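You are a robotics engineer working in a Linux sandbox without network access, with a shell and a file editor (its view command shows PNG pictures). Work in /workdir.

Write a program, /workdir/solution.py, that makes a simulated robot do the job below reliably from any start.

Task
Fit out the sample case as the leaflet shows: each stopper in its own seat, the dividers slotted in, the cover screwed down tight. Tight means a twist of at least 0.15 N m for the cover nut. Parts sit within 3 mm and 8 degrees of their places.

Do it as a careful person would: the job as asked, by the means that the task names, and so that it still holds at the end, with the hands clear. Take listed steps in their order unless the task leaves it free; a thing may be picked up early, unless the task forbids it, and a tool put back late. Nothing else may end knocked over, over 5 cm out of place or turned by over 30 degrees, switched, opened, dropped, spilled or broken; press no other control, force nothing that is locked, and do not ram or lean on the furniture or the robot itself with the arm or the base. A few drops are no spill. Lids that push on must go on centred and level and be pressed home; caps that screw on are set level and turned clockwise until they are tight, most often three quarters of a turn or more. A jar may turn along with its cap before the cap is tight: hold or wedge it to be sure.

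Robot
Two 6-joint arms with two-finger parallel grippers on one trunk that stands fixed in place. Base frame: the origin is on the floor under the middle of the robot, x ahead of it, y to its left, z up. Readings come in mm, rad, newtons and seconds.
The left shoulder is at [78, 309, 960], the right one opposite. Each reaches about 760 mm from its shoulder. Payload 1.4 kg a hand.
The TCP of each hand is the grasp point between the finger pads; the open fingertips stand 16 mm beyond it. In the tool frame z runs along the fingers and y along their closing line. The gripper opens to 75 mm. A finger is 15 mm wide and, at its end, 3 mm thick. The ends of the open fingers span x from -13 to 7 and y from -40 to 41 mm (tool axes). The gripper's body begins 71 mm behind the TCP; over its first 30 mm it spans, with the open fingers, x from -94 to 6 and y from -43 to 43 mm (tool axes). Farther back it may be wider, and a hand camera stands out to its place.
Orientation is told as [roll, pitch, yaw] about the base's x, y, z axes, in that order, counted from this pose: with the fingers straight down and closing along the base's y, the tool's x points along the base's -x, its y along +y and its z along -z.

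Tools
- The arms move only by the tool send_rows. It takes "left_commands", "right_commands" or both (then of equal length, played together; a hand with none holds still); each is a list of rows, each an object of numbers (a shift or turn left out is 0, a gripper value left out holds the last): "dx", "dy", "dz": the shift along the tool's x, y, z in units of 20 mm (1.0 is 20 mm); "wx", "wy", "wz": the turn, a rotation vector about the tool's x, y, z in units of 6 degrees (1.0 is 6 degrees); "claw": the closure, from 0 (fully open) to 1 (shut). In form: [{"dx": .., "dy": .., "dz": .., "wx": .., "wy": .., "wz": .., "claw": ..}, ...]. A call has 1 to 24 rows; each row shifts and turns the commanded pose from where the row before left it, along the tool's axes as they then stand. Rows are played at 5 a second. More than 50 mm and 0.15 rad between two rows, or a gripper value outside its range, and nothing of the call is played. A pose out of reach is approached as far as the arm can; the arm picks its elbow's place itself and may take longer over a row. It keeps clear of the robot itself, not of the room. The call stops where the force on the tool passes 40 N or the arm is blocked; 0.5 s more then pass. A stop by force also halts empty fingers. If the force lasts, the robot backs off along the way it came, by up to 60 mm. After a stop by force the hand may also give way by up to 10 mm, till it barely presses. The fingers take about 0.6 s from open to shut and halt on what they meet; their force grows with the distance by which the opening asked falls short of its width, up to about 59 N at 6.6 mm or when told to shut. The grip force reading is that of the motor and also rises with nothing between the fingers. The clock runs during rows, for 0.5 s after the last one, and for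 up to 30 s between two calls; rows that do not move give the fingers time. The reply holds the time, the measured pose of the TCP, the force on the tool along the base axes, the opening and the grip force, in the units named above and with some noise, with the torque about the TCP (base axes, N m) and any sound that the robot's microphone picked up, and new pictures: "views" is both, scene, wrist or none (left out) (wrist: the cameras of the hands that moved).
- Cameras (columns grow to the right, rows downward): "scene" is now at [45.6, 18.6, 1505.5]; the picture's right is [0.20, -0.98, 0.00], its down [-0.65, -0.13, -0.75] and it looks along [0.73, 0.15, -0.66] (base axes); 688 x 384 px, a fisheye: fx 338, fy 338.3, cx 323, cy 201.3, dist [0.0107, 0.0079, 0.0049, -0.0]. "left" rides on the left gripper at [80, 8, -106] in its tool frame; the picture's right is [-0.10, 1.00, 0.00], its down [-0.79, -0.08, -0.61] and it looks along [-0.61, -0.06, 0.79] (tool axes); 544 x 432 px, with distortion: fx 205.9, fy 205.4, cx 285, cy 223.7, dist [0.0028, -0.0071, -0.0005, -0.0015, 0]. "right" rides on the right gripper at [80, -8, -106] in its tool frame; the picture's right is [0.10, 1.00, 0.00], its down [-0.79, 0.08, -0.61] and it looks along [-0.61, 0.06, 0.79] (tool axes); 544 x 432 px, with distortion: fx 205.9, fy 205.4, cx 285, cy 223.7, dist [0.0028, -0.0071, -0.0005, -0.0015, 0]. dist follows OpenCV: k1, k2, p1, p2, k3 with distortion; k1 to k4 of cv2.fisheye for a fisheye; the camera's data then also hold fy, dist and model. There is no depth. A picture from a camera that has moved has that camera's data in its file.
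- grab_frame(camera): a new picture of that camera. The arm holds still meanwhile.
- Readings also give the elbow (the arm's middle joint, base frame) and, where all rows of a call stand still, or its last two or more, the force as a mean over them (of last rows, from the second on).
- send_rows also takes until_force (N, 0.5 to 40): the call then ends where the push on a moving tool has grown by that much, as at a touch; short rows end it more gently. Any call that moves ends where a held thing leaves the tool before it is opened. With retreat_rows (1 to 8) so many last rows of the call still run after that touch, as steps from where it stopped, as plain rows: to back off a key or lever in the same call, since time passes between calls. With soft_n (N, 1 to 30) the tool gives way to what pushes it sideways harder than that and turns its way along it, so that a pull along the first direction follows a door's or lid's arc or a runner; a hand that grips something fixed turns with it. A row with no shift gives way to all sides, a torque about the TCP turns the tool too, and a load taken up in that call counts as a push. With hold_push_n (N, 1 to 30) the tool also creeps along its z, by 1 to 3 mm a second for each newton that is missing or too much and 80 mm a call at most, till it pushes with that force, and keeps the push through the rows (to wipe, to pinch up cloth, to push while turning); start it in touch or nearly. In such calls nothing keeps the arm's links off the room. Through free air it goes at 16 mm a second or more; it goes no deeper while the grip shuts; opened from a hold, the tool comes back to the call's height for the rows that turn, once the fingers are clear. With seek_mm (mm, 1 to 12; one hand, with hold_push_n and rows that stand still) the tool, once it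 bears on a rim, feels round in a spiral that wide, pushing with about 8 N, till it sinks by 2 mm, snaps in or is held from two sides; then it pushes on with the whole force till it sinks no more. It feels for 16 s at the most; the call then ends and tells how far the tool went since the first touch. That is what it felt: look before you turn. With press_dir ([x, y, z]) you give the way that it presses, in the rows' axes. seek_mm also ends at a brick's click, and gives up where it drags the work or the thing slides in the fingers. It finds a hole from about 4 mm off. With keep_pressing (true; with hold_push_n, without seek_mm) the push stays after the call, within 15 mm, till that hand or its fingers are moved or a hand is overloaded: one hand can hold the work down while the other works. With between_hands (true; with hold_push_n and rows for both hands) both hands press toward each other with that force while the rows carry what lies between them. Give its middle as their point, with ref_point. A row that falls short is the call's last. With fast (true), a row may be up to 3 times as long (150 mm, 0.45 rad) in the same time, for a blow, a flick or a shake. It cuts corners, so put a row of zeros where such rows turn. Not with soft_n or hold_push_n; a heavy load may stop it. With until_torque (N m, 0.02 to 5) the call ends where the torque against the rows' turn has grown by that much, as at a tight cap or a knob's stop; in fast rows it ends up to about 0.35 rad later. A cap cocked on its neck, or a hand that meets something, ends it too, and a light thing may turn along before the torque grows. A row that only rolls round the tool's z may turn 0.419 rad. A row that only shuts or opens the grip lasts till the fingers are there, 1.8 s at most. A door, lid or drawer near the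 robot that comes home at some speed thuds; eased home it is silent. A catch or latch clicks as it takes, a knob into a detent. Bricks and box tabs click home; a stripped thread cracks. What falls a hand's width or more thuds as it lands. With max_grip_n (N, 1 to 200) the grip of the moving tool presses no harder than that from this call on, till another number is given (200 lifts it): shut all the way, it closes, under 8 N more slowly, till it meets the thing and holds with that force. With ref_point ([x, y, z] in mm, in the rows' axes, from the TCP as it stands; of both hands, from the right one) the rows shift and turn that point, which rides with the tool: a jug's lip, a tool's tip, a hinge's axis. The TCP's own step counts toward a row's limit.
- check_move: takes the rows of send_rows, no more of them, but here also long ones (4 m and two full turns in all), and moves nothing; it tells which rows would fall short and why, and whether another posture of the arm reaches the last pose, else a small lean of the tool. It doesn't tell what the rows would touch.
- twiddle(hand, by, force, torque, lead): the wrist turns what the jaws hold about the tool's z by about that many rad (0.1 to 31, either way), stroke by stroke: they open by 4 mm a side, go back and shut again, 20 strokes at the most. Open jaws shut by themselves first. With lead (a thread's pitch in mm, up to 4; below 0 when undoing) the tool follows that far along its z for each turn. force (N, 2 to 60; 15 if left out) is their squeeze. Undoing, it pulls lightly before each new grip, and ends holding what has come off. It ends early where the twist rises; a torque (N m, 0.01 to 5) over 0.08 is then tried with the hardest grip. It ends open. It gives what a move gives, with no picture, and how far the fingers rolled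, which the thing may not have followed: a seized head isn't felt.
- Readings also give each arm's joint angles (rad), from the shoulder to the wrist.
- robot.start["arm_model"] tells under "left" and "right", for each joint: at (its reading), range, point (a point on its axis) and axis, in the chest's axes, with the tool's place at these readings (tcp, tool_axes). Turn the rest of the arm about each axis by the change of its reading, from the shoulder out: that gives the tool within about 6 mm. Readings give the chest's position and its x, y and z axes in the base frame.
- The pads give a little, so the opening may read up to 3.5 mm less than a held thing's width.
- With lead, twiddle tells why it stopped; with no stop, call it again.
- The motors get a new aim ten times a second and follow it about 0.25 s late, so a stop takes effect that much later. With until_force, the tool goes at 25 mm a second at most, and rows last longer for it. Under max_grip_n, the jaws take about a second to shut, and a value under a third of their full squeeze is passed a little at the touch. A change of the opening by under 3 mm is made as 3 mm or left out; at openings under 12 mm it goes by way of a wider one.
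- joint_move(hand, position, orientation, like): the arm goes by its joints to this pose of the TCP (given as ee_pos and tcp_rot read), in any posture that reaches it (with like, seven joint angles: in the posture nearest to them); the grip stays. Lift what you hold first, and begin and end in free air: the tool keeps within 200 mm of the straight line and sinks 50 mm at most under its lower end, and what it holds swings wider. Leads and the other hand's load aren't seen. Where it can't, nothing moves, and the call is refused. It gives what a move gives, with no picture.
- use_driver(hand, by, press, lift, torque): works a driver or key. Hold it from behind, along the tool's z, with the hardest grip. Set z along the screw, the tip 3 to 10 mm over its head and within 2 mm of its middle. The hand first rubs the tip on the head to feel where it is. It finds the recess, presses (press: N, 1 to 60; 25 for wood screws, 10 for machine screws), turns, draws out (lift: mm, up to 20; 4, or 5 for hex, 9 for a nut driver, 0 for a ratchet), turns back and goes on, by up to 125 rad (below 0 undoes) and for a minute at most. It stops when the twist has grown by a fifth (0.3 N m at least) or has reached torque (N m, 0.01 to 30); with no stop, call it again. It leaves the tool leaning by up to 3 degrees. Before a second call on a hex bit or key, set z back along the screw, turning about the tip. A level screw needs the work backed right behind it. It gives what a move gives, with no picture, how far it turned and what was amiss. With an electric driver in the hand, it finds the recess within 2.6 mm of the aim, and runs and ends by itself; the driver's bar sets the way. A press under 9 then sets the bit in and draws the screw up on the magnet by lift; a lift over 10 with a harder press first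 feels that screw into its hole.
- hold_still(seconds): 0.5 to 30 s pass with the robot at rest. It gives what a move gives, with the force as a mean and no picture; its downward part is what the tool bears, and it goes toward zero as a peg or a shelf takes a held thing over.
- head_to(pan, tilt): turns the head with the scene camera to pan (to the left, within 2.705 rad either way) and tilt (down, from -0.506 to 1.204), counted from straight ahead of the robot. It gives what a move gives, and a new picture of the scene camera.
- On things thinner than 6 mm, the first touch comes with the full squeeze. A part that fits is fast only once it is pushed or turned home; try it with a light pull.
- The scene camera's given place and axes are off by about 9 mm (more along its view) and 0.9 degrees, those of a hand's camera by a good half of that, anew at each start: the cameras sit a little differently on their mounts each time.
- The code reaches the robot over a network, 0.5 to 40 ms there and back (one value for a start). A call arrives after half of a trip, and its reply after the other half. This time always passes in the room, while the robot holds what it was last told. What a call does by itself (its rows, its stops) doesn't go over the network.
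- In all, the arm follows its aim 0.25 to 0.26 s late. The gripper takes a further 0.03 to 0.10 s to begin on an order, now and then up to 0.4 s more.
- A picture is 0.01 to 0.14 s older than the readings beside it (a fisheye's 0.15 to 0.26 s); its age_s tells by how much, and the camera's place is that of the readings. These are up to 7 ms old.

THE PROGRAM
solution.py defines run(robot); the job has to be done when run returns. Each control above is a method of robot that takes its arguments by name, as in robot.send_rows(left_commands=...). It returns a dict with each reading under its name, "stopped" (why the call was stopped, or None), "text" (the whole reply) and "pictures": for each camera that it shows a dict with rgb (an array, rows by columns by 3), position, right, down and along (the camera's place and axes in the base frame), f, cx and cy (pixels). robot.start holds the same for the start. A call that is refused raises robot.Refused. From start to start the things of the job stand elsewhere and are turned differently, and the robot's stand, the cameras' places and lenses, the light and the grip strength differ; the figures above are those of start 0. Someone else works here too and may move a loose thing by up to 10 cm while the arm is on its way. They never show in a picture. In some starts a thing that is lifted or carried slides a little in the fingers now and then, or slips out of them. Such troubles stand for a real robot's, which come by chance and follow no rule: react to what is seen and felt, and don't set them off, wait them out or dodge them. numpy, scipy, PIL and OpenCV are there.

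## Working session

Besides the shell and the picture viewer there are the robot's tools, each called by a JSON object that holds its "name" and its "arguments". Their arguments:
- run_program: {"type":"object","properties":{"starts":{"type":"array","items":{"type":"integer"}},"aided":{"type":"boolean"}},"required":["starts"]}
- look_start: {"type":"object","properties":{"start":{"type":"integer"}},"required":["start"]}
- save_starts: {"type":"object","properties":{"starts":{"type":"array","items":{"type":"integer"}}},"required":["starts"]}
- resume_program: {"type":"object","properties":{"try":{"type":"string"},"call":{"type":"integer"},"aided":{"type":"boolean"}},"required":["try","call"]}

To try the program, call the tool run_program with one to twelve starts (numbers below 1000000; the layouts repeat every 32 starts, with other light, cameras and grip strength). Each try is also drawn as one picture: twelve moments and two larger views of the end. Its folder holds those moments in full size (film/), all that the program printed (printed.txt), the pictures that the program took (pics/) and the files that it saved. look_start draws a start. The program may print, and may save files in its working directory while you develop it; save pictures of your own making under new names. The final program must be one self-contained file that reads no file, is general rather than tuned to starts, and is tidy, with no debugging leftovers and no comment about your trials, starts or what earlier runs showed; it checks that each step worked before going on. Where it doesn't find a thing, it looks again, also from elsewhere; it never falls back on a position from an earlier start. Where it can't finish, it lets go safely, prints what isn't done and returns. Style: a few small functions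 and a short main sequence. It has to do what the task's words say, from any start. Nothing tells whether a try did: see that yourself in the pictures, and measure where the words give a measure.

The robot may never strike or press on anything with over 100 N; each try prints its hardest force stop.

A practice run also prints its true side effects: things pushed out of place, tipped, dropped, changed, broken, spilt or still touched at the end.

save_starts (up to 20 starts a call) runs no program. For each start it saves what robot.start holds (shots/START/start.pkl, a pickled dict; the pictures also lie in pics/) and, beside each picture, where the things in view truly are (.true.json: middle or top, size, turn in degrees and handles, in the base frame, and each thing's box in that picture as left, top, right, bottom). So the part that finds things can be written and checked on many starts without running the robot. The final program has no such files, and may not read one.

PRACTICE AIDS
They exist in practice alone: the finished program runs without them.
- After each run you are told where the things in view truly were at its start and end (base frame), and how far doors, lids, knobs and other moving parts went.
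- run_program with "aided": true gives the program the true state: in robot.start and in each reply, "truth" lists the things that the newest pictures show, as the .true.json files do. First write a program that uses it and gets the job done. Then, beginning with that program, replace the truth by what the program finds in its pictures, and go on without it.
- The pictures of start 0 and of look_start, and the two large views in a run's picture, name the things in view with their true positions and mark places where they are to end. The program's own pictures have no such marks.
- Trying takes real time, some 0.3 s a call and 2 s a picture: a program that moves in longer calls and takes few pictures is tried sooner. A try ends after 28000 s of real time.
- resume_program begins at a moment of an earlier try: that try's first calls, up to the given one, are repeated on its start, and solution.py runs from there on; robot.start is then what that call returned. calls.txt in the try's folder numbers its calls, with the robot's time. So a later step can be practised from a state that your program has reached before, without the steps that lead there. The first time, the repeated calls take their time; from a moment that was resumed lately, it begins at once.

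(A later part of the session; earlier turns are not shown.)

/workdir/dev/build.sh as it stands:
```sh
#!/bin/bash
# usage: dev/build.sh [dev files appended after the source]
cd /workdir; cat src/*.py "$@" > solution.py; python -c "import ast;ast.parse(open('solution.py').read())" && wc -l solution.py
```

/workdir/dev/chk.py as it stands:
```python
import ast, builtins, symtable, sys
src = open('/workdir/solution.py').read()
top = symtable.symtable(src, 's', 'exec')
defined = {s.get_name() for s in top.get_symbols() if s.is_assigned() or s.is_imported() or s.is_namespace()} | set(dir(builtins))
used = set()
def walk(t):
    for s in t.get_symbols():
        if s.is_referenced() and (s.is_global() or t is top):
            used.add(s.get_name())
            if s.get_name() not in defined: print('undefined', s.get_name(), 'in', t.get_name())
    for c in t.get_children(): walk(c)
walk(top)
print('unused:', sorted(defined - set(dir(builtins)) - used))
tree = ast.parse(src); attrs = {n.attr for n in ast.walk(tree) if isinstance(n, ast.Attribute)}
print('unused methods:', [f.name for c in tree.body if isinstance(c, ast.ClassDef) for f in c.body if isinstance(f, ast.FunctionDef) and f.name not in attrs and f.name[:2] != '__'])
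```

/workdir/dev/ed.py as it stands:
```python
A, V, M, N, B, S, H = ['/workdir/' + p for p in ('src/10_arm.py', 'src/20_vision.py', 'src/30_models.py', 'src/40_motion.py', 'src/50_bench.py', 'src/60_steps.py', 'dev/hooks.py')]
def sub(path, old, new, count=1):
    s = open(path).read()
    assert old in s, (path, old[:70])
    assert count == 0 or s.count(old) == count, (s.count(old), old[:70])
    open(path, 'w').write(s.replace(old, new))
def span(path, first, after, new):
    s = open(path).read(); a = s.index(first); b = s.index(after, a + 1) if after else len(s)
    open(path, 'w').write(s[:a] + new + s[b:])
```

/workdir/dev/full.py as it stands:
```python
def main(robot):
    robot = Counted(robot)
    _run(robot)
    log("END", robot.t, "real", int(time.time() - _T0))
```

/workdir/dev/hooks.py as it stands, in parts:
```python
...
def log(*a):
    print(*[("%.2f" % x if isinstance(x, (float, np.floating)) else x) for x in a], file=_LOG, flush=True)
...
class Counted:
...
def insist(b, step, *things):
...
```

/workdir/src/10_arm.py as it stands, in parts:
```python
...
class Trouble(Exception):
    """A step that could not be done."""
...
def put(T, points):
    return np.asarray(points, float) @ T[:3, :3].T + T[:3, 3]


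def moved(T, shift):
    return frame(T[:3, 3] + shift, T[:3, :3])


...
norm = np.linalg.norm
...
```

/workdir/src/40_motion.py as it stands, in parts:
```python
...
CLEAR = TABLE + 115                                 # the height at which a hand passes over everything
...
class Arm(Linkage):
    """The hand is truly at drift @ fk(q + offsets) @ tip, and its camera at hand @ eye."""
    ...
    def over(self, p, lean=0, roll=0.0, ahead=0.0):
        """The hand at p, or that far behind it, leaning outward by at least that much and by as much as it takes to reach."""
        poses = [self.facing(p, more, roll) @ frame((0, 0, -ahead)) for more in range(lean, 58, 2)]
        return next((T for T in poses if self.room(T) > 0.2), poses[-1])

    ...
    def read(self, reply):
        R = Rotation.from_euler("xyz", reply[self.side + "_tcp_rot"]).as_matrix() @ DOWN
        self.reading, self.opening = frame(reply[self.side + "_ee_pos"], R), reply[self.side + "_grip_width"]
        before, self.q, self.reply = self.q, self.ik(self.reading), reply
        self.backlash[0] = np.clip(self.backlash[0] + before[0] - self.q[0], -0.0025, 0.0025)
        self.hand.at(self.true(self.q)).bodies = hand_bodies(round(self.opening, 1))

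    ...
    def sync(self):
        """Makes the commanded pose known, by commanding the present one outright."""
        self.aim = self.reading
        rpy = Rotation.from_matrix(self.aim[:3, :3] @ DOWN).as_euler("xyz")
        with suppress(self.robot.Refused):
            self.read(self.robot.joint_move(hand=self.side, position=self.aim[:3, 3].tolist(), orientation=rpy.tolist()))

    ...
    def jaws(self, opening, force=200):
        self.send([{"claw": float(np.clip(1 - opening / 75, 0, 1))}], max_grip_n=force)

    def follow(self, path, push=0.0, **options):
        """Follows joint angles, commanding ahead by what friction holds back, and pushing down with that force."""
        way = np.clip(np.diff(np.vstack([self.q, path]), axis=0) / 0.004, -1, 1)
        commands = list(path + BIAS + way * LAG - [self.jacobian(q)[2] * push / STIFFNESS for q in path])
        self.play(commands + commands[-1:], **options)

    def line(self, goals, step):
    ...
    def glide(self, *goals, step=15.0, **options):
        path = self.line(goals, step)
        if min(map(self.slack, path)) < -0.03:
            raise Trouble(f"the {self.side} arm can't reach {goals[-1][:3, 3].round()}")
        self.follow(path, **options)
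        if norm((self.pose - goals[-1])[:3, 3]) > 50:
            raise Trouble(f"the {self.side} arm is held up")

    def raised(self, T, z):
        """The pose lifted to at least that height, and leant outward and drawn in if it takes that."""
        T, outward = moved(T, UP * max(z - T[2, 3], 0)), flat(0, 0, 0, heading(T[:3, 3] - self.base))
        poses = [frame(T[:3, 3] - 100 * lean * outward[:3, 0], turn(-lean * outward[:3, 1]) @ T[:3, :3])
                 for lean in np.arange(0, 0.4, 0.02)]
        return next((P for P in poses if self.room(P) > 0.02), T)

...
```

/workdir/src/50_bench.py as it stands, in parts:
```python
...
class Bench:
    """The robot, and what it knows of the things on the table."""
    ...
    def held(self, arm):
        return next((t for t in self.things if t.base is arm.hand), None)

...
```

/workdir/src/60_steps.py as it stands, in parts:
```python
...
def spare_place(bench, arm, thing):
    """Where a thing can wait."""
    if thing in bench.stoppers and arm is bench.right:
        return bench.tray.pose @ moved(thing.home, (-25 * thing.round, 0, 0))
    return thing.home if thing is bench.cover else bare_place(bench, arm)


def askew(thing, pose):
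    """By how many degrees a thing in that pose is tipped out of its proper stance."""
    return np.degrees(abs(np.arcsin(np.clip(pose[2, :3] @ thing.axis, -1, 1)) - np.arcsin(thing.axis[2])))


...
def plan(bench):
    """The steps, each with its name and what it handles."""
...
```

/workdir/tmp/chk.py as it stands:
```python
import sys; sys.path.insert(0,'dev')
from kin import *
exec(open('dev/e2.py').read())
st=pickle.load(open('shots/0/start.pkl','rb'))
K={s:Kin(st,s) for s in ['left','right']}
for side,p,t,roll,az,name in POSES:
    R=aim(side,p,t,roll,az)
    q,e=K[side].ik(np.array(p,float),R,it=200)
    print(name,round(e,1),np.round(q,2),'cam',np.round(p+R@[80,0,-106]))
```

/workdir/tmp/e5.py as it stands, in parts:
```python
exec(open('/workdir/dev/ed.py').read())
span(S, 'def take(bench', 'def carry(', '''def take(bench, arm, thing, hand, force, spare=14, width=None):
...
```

```bash
cd /workdir && python - <<'E'
exec(open('/workdir/dev/ed.py').read())
sub(S,'''        return bench.tray.pose @ moved(thing.home, (-25 * thing.round, 0, 0))
''','''        vacant = [t.home for t in bench.stoppers if t is thing or t.round and thing.round and t.base is bench.case]
        return bench.tray.pose @ moved(min(vacant, key=lambda T: T[1, 3]), (-25 * thing.round, 0, 0))
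''')
E
cat > dev/x_drop.py <<'E'

RNG = [None]; DROPPED = set()
_travel = Arm.travel
def travel(self, goal, clear=CLEAR, step=35.0):
    b = BENCH[0]; t = b.held(self)
    if t is not None and id(t) not in DROPPED and t in VICTIMS:
        DROPPED.add(id(t)); rng = RNG[0]
        self.drift = np.eye(4); self.sync()
        path = self.line([self.raised(self.pose, clear), self.raised(goal, clear), goal], step)
        k = rng.integers(2, len(path) + 1)
        self.follow(path[:k])
        if t in b.nuts or rng.random() < 0.5:
            self.glide(self.raised(self.over(self.pose[:3, 3], 56 if t in b.nuts else 36), 0))
        log("DROP", t.name, t.place)
        self.jaws(self.opening + 10); self.jaws(0, 10)
        b.robot.hold_still(seconds=2)
        spy(b, t)
        raise Trouble("dropped on purpose")
    return _travel(self, goal, clear, step)
Arm.travel = travel
def spy(b, thing):
    t = [x for x in b.robot.grab_frame(camera="scene").get("truth") or [] if x["name"] == thing.name]
    if t:
        x = min(t, key=lambda x: norm(np.array(x["centre"]) - thing.place)); log(" true", np.array(x["centre"]), "tilt", x["tilt"])
_fs = Bench.find_small
def fs(self, thing, scene):
    _fs(self, thing, scene); log(" FOUND", put(thing.pose, thing.middle).round(), askew(thing, thing.pose)); spy(self, thing)
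Bench.find_small = fs
def trouble(b): pass
BENCH = [None]; VICTIMS = []
def main(robot):
    robot = Counted(robot); b = BENCH[0] = Bench(robot); RNG[0] = np.random.default_rng(int(time.time() * 1000) % 100000)
    VICTIMS.extend(b.nuts[::2] + [b.stoppers[k] for k in RNG[0].choice(5, 2, False)] + [b.stoppers[5 + k] for k in RNG[0].choice(5, 3, False)])
    for name, step, *things in plan(b)[:26]: insist(b, step, *things)
    log("END", robot.t, "real", int(time.time() - _T0))
E
dev/build.sh dev/hooks.py dev/x_drop.py; python dev/chk.py
```

```text
1977 solution.py
unused: ['_run', 'extra', 'load', 'os', 'renew', 'snap', 'truth']
unused methods: []
```

{"name": "run_program", "arguments": {"starts": [2,4,5,8], "aided": true}}

```text
start 2: the program ran to its end; ended at 3116 s after 2095 calls; force stops 0; side effects: none; picture: runs/042_start2/film.png
truly, at the start (base frame, mm): sample case middle [587.0, -11.0, 770.0], turned -84.0 degrees; long wine cork middle [487.0, -426.0, 760.0], turned -93.0 degrees; natural wine cork middle [496.0, -273.0, 760.0], turned -93.0 degrees; fat sparkling cork middle [485.0, -477.0, 763.0], turned -93.0 degrees; dark granule cork middle [493.0, -324.0, 759.0], turned -93.0 degrees; short wine cork middle [490.0, -375.0, 759.0], turned -93.0 degrees; plastic-top stopper middle [562.0, -379.0, 764.0], turned -93.0 degrees; wood-top stopper middle [556.0, -481.0, 765.0], turned -93.0 degrees; jar bung middle [568.0, -277.0, 760.0], turned -93.0 degrees; metal-top stopper middle [565.0, -328.0, 764.0], turned -93.0 degrees; tapered flask cork middle [559.0, -430.0, 764.0], turned -93.0 degrees; long divider middle [730.0, -31.0, 766.0], turned -79.0 degrees; short divider middle [651.0, -339.0, 766.0], turned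 -83.0 degrees; short divider middle [686.0, -335.0, 766.0], turned -83.0 degrees; short divider middle [722.0, -331.0, 766.0], turned -83.0 degrees; short divider middle [758.0, -326.0, 766.0], turned -83.0 degrees
truly, at the end (base frame, mm): sample case middle [443.0, -4.0, 770.0], turned -90.0 degrees; long wine cork middle [408.0, 117.0, 761.0], turned 90.0 degrees; natural wine cork middle [408.0, 57.0, 760.0], turned -90.0 degrees; fat sparkling cork middle [407.0, -6.0, 763.0], turned -90.0 degrees; dark granule cork middle [407.0, -63.0, 760.0], turned -90.0 degrees; short wine cork middle [408.0, -125.0, 759.0], turned 90.0 degrees; plastic-top stopper middle [527.0, -184.0, 756.0], turned -87.0 degrees; wood-top stopper middle [479.0, 55.0, 766.0], turned -49.0 degrees; jar bung middle [478.0, -5.0, 762.0], turned -100.0 degrees; metal-top stopper middle [477.0, -64.0, 764.0], turned -90.0 degrees; tapered flask cork middle [477.0, -124.0, 765.0], turned -173.0 degrees; long divider middle [730.0, -31.0, 766.0], turned -79.0 degrees; short divider middle [651.0, -339.0, 766.0], turned -83.0 degrees; short divider middle [686.0, -335.0, 766.0], turned -83.0 degrees; short divider middle [722.0, -331.0, 766.0], turned -83.0 degrees; short divider middle [758.0, -326.0, 766.0], turned -83.0 degrees
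Trouble: the case isn't to be seen.
Trouble: the case isn't to be seen.
Trouble: the case isn't to be seen.
Trouble: the case isn't to be seen.
Trouble: dropped on purpose.
The cover nut has fallen out of the fingers.
Trouble: the fingers don't get down to the cover nut.
Trouble: the fingers don't get down to the cover nut.
Trouble: the fingers don't get down to the cover nut.
Trouble: the fingers don't get down to the cover nut.
Trouble: dropped on purpose.
The cover nut has fallen out of the fingers.
Trouble: the cover nut isn't where it was.
Trouble: dropped on purpose.
The long wine cork has fallen out of the fingers.
Trouble: dropped on purpose.
The short wine cork has fallen out of the fingers.
Trouble: the short wine cork isn't to be seen.
Trouble: dropped on purpose.
The plastic-top stopper has fallen out of the fingers.
Trouble: the plastic-top stopper isn't to be seen.
Trouble: the plastic-top stopper isn't where it was.
Trouble: the plastic-top stopper isn't to be seen.
Trouble: the plastic-top stopper isn't to be seen.
Trouble: dropped on purpose.
The wood-top stopper has fallen out of the fingers.
Trouble: dropped on purpose.
The tapered flask cork has fallen out of the fingers.
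Trouble: the plastic-top stopper isn't where it was.
Trouble: the plastic-top stopper isn't to be seen.
Trouble: the plastic-top stopper isn't to be seen.
Trouble: the plastic-top stopper isn't to be seen.
Trouble: the plastic-top stopper isn't to be seen.

start 4: the program ran to its end; ended at 2827 s after 1916 calls; force stops 0; side effects: show nut on the floor; picture: runs/042_start4/film.png
truly, at the start (base frame, mm): sample case middle [562.0, 15.0, 770.0], turned -91.0 degrees; long wine cork middle [464.0, -377.0, 760.0], turned -79.0 degrees; natural wine cork middle [436.0, -227.0, 760.0], turned -79.0 degrees; fat sparkling cork middle [473.0, -428.0, 763.0], turned -79.0 degrees; dark granule cork middle [445.0, -277.0, 759.0], turned -79.0 degrees; short wine cork middle [454.0, -327.0, 759.0], turned -79.0 degrees; plastic-top stopper middle [525.0, -314.0, 764.0], turned -79.0 degrees; wood-top stopper middle [544.0, -414.0, 765.0], turned -79.0 degrees; jar bung middle [506.0, -214.0, 760.0], turned -79.0 degrees; metal-top stopper middle [516.0, -264.0, 764.0], turned -79.0 degrees; tapered flask cork middle [534.0, -364.0, 764.0], turned -79.0 degrees; long divider middle [753.0, -19.0, 766.0], turned -99.0 degrees; short divider middle [649.0, -330.0, 766.0], turned -75.0 degrees; short divider middle [684.0, -321.0, 766.0], turned -75.0 degrees; short divider middle [718.0, -312.0, 766.0], turned -75.0 degrees; short divider middle [753.0, -303.0, 766.0], turned -75.0 degrees
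truly, at the end (base frame, mm): sample case middle [440.0, 21.0, 770.0], turned -91.0 degrees; long wine cork middle [408.0, 142.0, 761.0], turned -91.0 degrees; natural wine cork middle [406.0, 84.0, 760.0], turned -91.0 degrees; fat sparkling cork middle [405.0, 25.0, 763.0], turned -91.0 degrees; dark granule cork middle [403.0, -36.0, 760.0], turned -91.0 degrees; short wine cork middle [403.0, -99.0, 759.0], turned -91.0 degrees; plastic-top stopper middle [478.0, 140.0, 765.0], turned -51.0 degrees; wood-top stopper middle [476.0, 80.0, 767.0], turned -72.0 degrees; jar bung middle [476.0, 20.0, 762.0], turned -83.0 degrees; metal-top stopper middle [473.0, -39.0, 766.0], turned -74.0 degrees; tapered flask cork middle [472.0, -99.0, 765.0], turned -81.0 degrees; long divider middle [753.0, -19.0, 766.0], turned -99.0 degrees; short divider middle [649.0, -330.0, 766.0], turned -75.0 degrees; short divider middle [684.0, -321.0, 766.0], turned -75.0 degrees; short divider middle [718.0, -312.0, 766.0], turned -75.0 degrees; short divider middle [753.0, -303.0, 766.0], turned -75.0 degrees
Trouble: dropped on purpose.
The cover nut has fallen out of the fingers.
Trouble: the fingers don't get down to the cover nut.
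Trouble: the fingers don't get down to the cover nut.
Trouble: dropped on purpose.
The cover nut has fallen out of the fingers.
Trouble: dropped on purpose.
The fat sparkling cork has fallen out of the fingers.
Trouble: dropped on purpose.
The short wine cork has fallen out of the fingers.
Trouble: the short wine cork isn't to be seen.
Trouble: the short wine cork isn't to be seen.
Trouble: the short wine cork isn't to be seen.
Trouble: the short wine cork isn't to be seen.
Trouble: dropped on purpose.
The plastic-top stopper has fallen out of the fingers.
Trouble: dropped on purpose.
The jar bung has fallen out of the fingers.
Trouble: dropped on purpose.
The metal-top stopper has fallen out of the fingers.
Trouble: the metal-top stopper isn't to be seen.
Trouble: the metal-top stopper isn't to be seen.
Trouble: the metal-top stopper isn't to be seen.
Trouble: the metal-top stopper isn't to be seen.
Trouble: the jar bung isn't in its seat.

start 5: the program ran to its end; ended at 2204 s after 1522 calls; force stops 0; side effects: none; picture: runs/042_start5/film.png
truly, at the start (base frame, mm): sample case middle [601.0, 17.0, 770.0], turned -88.0 degrees; long wine cork middle [480.0, -358.0, 760.0], turned -94.0 degrees; natural wine cork middle [491.0, -206.0, 760.0], turned -94.0 degrees; fat sparkling cork middle [476.0, -409.0, 763.0], turned -94.0 degrees; dark granule cork middle [487.0, -257.0, 759.0], turned -94.0 degrees; short wine cork middle [484.0, -308.0, 759.0], turned -94.0 degrees; plastic-top stopper middle [555.0, -313.0, 764.0], turned -94.0 degrees; wood-top stopper middle [548.0, -415.0, 765.0], turned -94.0 degrees; jar bung middle [563.0, -211.0, 760.0], turned -94.0 degrees; metal-top stopper middle [559.0, -262.0, 764.0],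 turned -94.0 degrees; tapered flask cork middle [552.0, -364.0, 764.0], turned -94.0 degrees; long divider middle [740.0, 25.0, 766.0], turned -98.0 degrees; short divider middle [670.0, -311.0, 766.0], turned -57.0 degrees; short divider middle [701.0, -291.0, 766.0], turned -57.0 degrees; short divider middle [731.0, -272.0, 766.0], turned -57.0 degrees; short divider middle [761.0, -252.0, 766.0], turned -57.0 degrees
truly, at the end (base frame, mm): sample case middle [435.0, 16.0, 770.0], turned -88.0 degrees; long wine cork middle [396.0, 134.0, 761.0], turned -88.0 degrees; natural wine cork middle [400.0, 75.0, 760.0], turned -88.0 degrees; fat sparkling cork middle [400.0, 15.0, 763.0], turned -88.0 degrees; dark granule cork middle [402.0, -44.0, 759.0], turned -88.0 degrees; short wine cork middle [404.0, -105.0, 759.0], turned -89.0 degrees; plastic-top stopper middle [468.0, 136.0, 765.0], turned -81.0 degrees; wood-top stopper middle [469.0, 77.0, 765.0], turned -57.0 degrees; jar bung middle [471.0, 17.0, 760.0], turned 95.0 degrees; metal-top stopper middle [472.0, -43.0, 766.0], turned 72.0 degrees; tapered flask cork middle [474.0, -104.0, 765.0], turned -105.0 degrees; long divider middle [740.0, 25.0, 766.0], turned -98.0 degrees; short divider middle [670.0, -311.0, 766.0], turned -57.0 degrees; short divider middle [701.0, -291.0, 766.0], turned -57.0 degrees; short divider middle [731.0, -272.0, 766.0], turned -57.0 degrees; short divider middle [761.0, -252.0, 766.0], turned -57.0 degrees
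Trouble: dropped on purpose.
The cover nut has fallen out of the fingers.
Trouble: dropped on purpose.
The cover nut has fallen out of the fingers.
Trouble: the cover nut isn't where it was.
Trouble: the cover nut isn't where it was.
Trouble: the cover nut isn't where it was.
Trouble: the cover nut isn't where it was.
Trouble: dropped on purpose.
The long wine cork has fallen out of the fingers.
Trouble: the fingers don't get down to the natural wine cork.
Trouble: the fingers don't get down to the natural wine cork.
Trouble: the fingers don't get down to the natural wine cork.
Trouble: the fingers don't get down to the natural wine cork.
Trouble: the fingers don't get down to the natural wine cork.
Trouble: the dark granule cork isn't where it was.
Trouble: dropped on purpose.
The dark granule cork has fallen out of the fingers.
Trouble: the dark granule cork isn't to be seen.
Trouble: the dark granule cork isn't to be seen.
Trouble: the dark granule cork isn't to be seen.
Trouble: the short wine cork isn't where it was.
Trouble: dropped on purpose.
The jar bung has fallen out of the fingers.
Trouble: dropped on purpose.
The metal-top stopper has fallen out of the fingers.
Trouble: the metal-top stopper isn't where it was.
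Trouble: dropped on purpose.
The tapered flask cork has fallen out of the fingers.
Trouble: the dark granule cork isn't where it was.

start 8: the program ran to its end; ended at 1676 s after 1237 calls; force stops 0; side effects: none; picture: runs/042_start8/film.png
truly, at the start (base frame, mm): sample case middle [569.0, -4.0, 770.0], turned -95.0 degrees; long wine cork middle [455.0, -382.0, 760.0], turned -91.0 degrees; natural wine cork middle [459.0, -229.0, 760.0], turned -91.0 degrees; fat sparkling cork middle [454.0, -433.0, 763.0], turned -91.0 degrees; dark granule cork middle [458.0, -280.0, 759.0], turned -91.0 degrees; short wine cork middle [456.0, -331.0, 759.0], turned -91.0 degrees; plastic-top stopper middle [528.0, -333.0, 764.0], turned -91.0 degrees; wood-top stopper middle [526.0, -435.0, 765.0], turned -91.0 degrees; jar bung middle [531.0, -231.0, 760.0], turned -91.0 degrees; metal-top stopper middle [530.0, -282.0, 764.0], turned -91.0 degrees; tapered flask cork middle [527.0, -384.0, 764.0], turned -91.0 degrees; long divider middle [743.0, 31.0, 766.0], turned -99.0 degrees; short divider middle [658.0, -331.0, 766.0], turned -77.0 degrees; short divider middle [693.0, -323.0, 766.0], turned -77.0 degrees; short divider middle [728.0, -314.0, 766.0], turned -77.0 degrees; short divider middle [763.0, -306.0, 766.0], turned -77.0 degrees
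truly, at the end (base frame, mm): sample case middle [460.0, 4.0, 770.0], turned -87.0 degrees; long wine cork middle [419.0, 120.0, 761.0], turned 93.0 degrees; natural wine cork middle [421.0, 61.0, 760.0], turned -87.0 degrees; fat sparkling cork middle [424.0, 0.0, 763.0], turned -87.0 degrees; dark granule cork middle [427.0, -59.0, 760.0], turned 93.0 degrees; short wine cork middle [430.0, -119.0, 759.0], turned -87.0 degrees; plastic-top stopper middle [489.0, 125.0, 764.0], turned -58.0 degrees; wood-top stopper middle [493.0, 65.0, 766.0], turned -70.0 degrees; jar bung middle [494.0, 6.0, 762.0], turned 47.0 degrees; metal-top stopper middle [498.0, -54.0, 764.0], turned -88.0 degrees; tapered flask cork middle [501.0, -115.0, 765.0], turned -93.0 degrees; long divider middle [743.0, 31.0, 766.0], turned -99.0 degrees; short divider middle [658.0, -331.0, 766.0], turned -77.0 degrees; short divider middle [693.0, -323.0, 766.0], turned -77.0 degrees; short divider middle [728.0, -314.0, 766.0], turned -77.0 degrees; short divider middle [763.0, -306.0, 766.0], turned -77.0 degrees
Trouble: dropped on purpose.
The cover nut has fallen out of the fingers.
Trouble: dropped on purpose.
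The cover nut has fallen out of the fingers.
Trouble: dropped on purpose.
The long wine cork has fallen out of the fingers.
Trouble: dropped on purpose.
The dark granule cork has fallen out of the fingers.
Trouble: dropped on purpose.
The wood-top stopper has fallen out of the fingers.
Trouble: the right arm was stopped: stopped in row 3 (right hand): the held thing left the tool; the commanded pose is now the measured one.
Trouble: the wood-top stopper isn't where it was.
Trouble: the fingers don't get down to the wood-top stopper.
Trouble: dropped on purpose.
The jar bung has fallen out of the fingers.
Trouble: dropped on purpose.
The tapered flask cork has fallen out of the fingers.
```

```bash
cd /workdir; wc -l src/* dev/hooks.py dev/full.py dev/x_drop.py; cat dev/lg.sh; cat dev/build.sh
```

```text
   118 src/10_arm.py
   362 src/20_vision.py
   142 src/30_models.py
   198 src/40_motion.py
   253 src/50_bench.py
   768 src/60_steps.py
   101 dev/hooks.py
     4 dev/full.py
    35 dev/x_drop.py
  1981 total
#!/bin/bash
# compact log view: dev/lg.sh RUN [first] [count]; poise runs are shown as count + last state
python - "$@" <<'P'
import sys,glob,re
a=sys.argv[1:]; L=open(sorted(glob.glob('/workdir/runs/'+a[0]+'*'))[0]+'/log.txt').read().split('\n'); out=['']; n=0
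for i,l in enumerate(L):
    if 'nudge' in l or 'SAVED' in l or 'spot case' in l or 'trouble left' in l or 'trouble right' in l or re.match(r' *m \d',l) or not l.strip(): continue
    l=re.sub(r' +',' ',l).replace('[ ','[').replace(' ]',']')
    if l.startswith(' poise'):
        n+=1; last=l[7:]; continue
    if n: out[-1]+=' P%d(%s)'%(n,last); n=0
    m=re.match(r' \[(\d+)\] fit (.*) ([\d.]+) n=',l)
    if m: out[-1]+=(' %d:%s%s'%(int(m[1]),m[2].replace(' ','')[:4],m[3][1:])) if float(m[3])<float(__import__("os").environ.get("Q",0.55)) else ""
    elif l.startswith(' '): out[-1]+=' |'+l
    else: out.append(l)
f=int(a[1]) if len(a)>1 else 0; c=int(a[2]) if len(a)>2 else 90
for l in out[f:][:c]: print(l[:int(__import__("os").environ.get("W",700))])
P
#!/bin/bash
# usage: dev/build.sh [dev files appended after the source]
cd /workdir; cat src/*.py "$@" > solution.py; python -c "import ast;ast.parse(open('solution.py').read())" && wc -l solution.py
```

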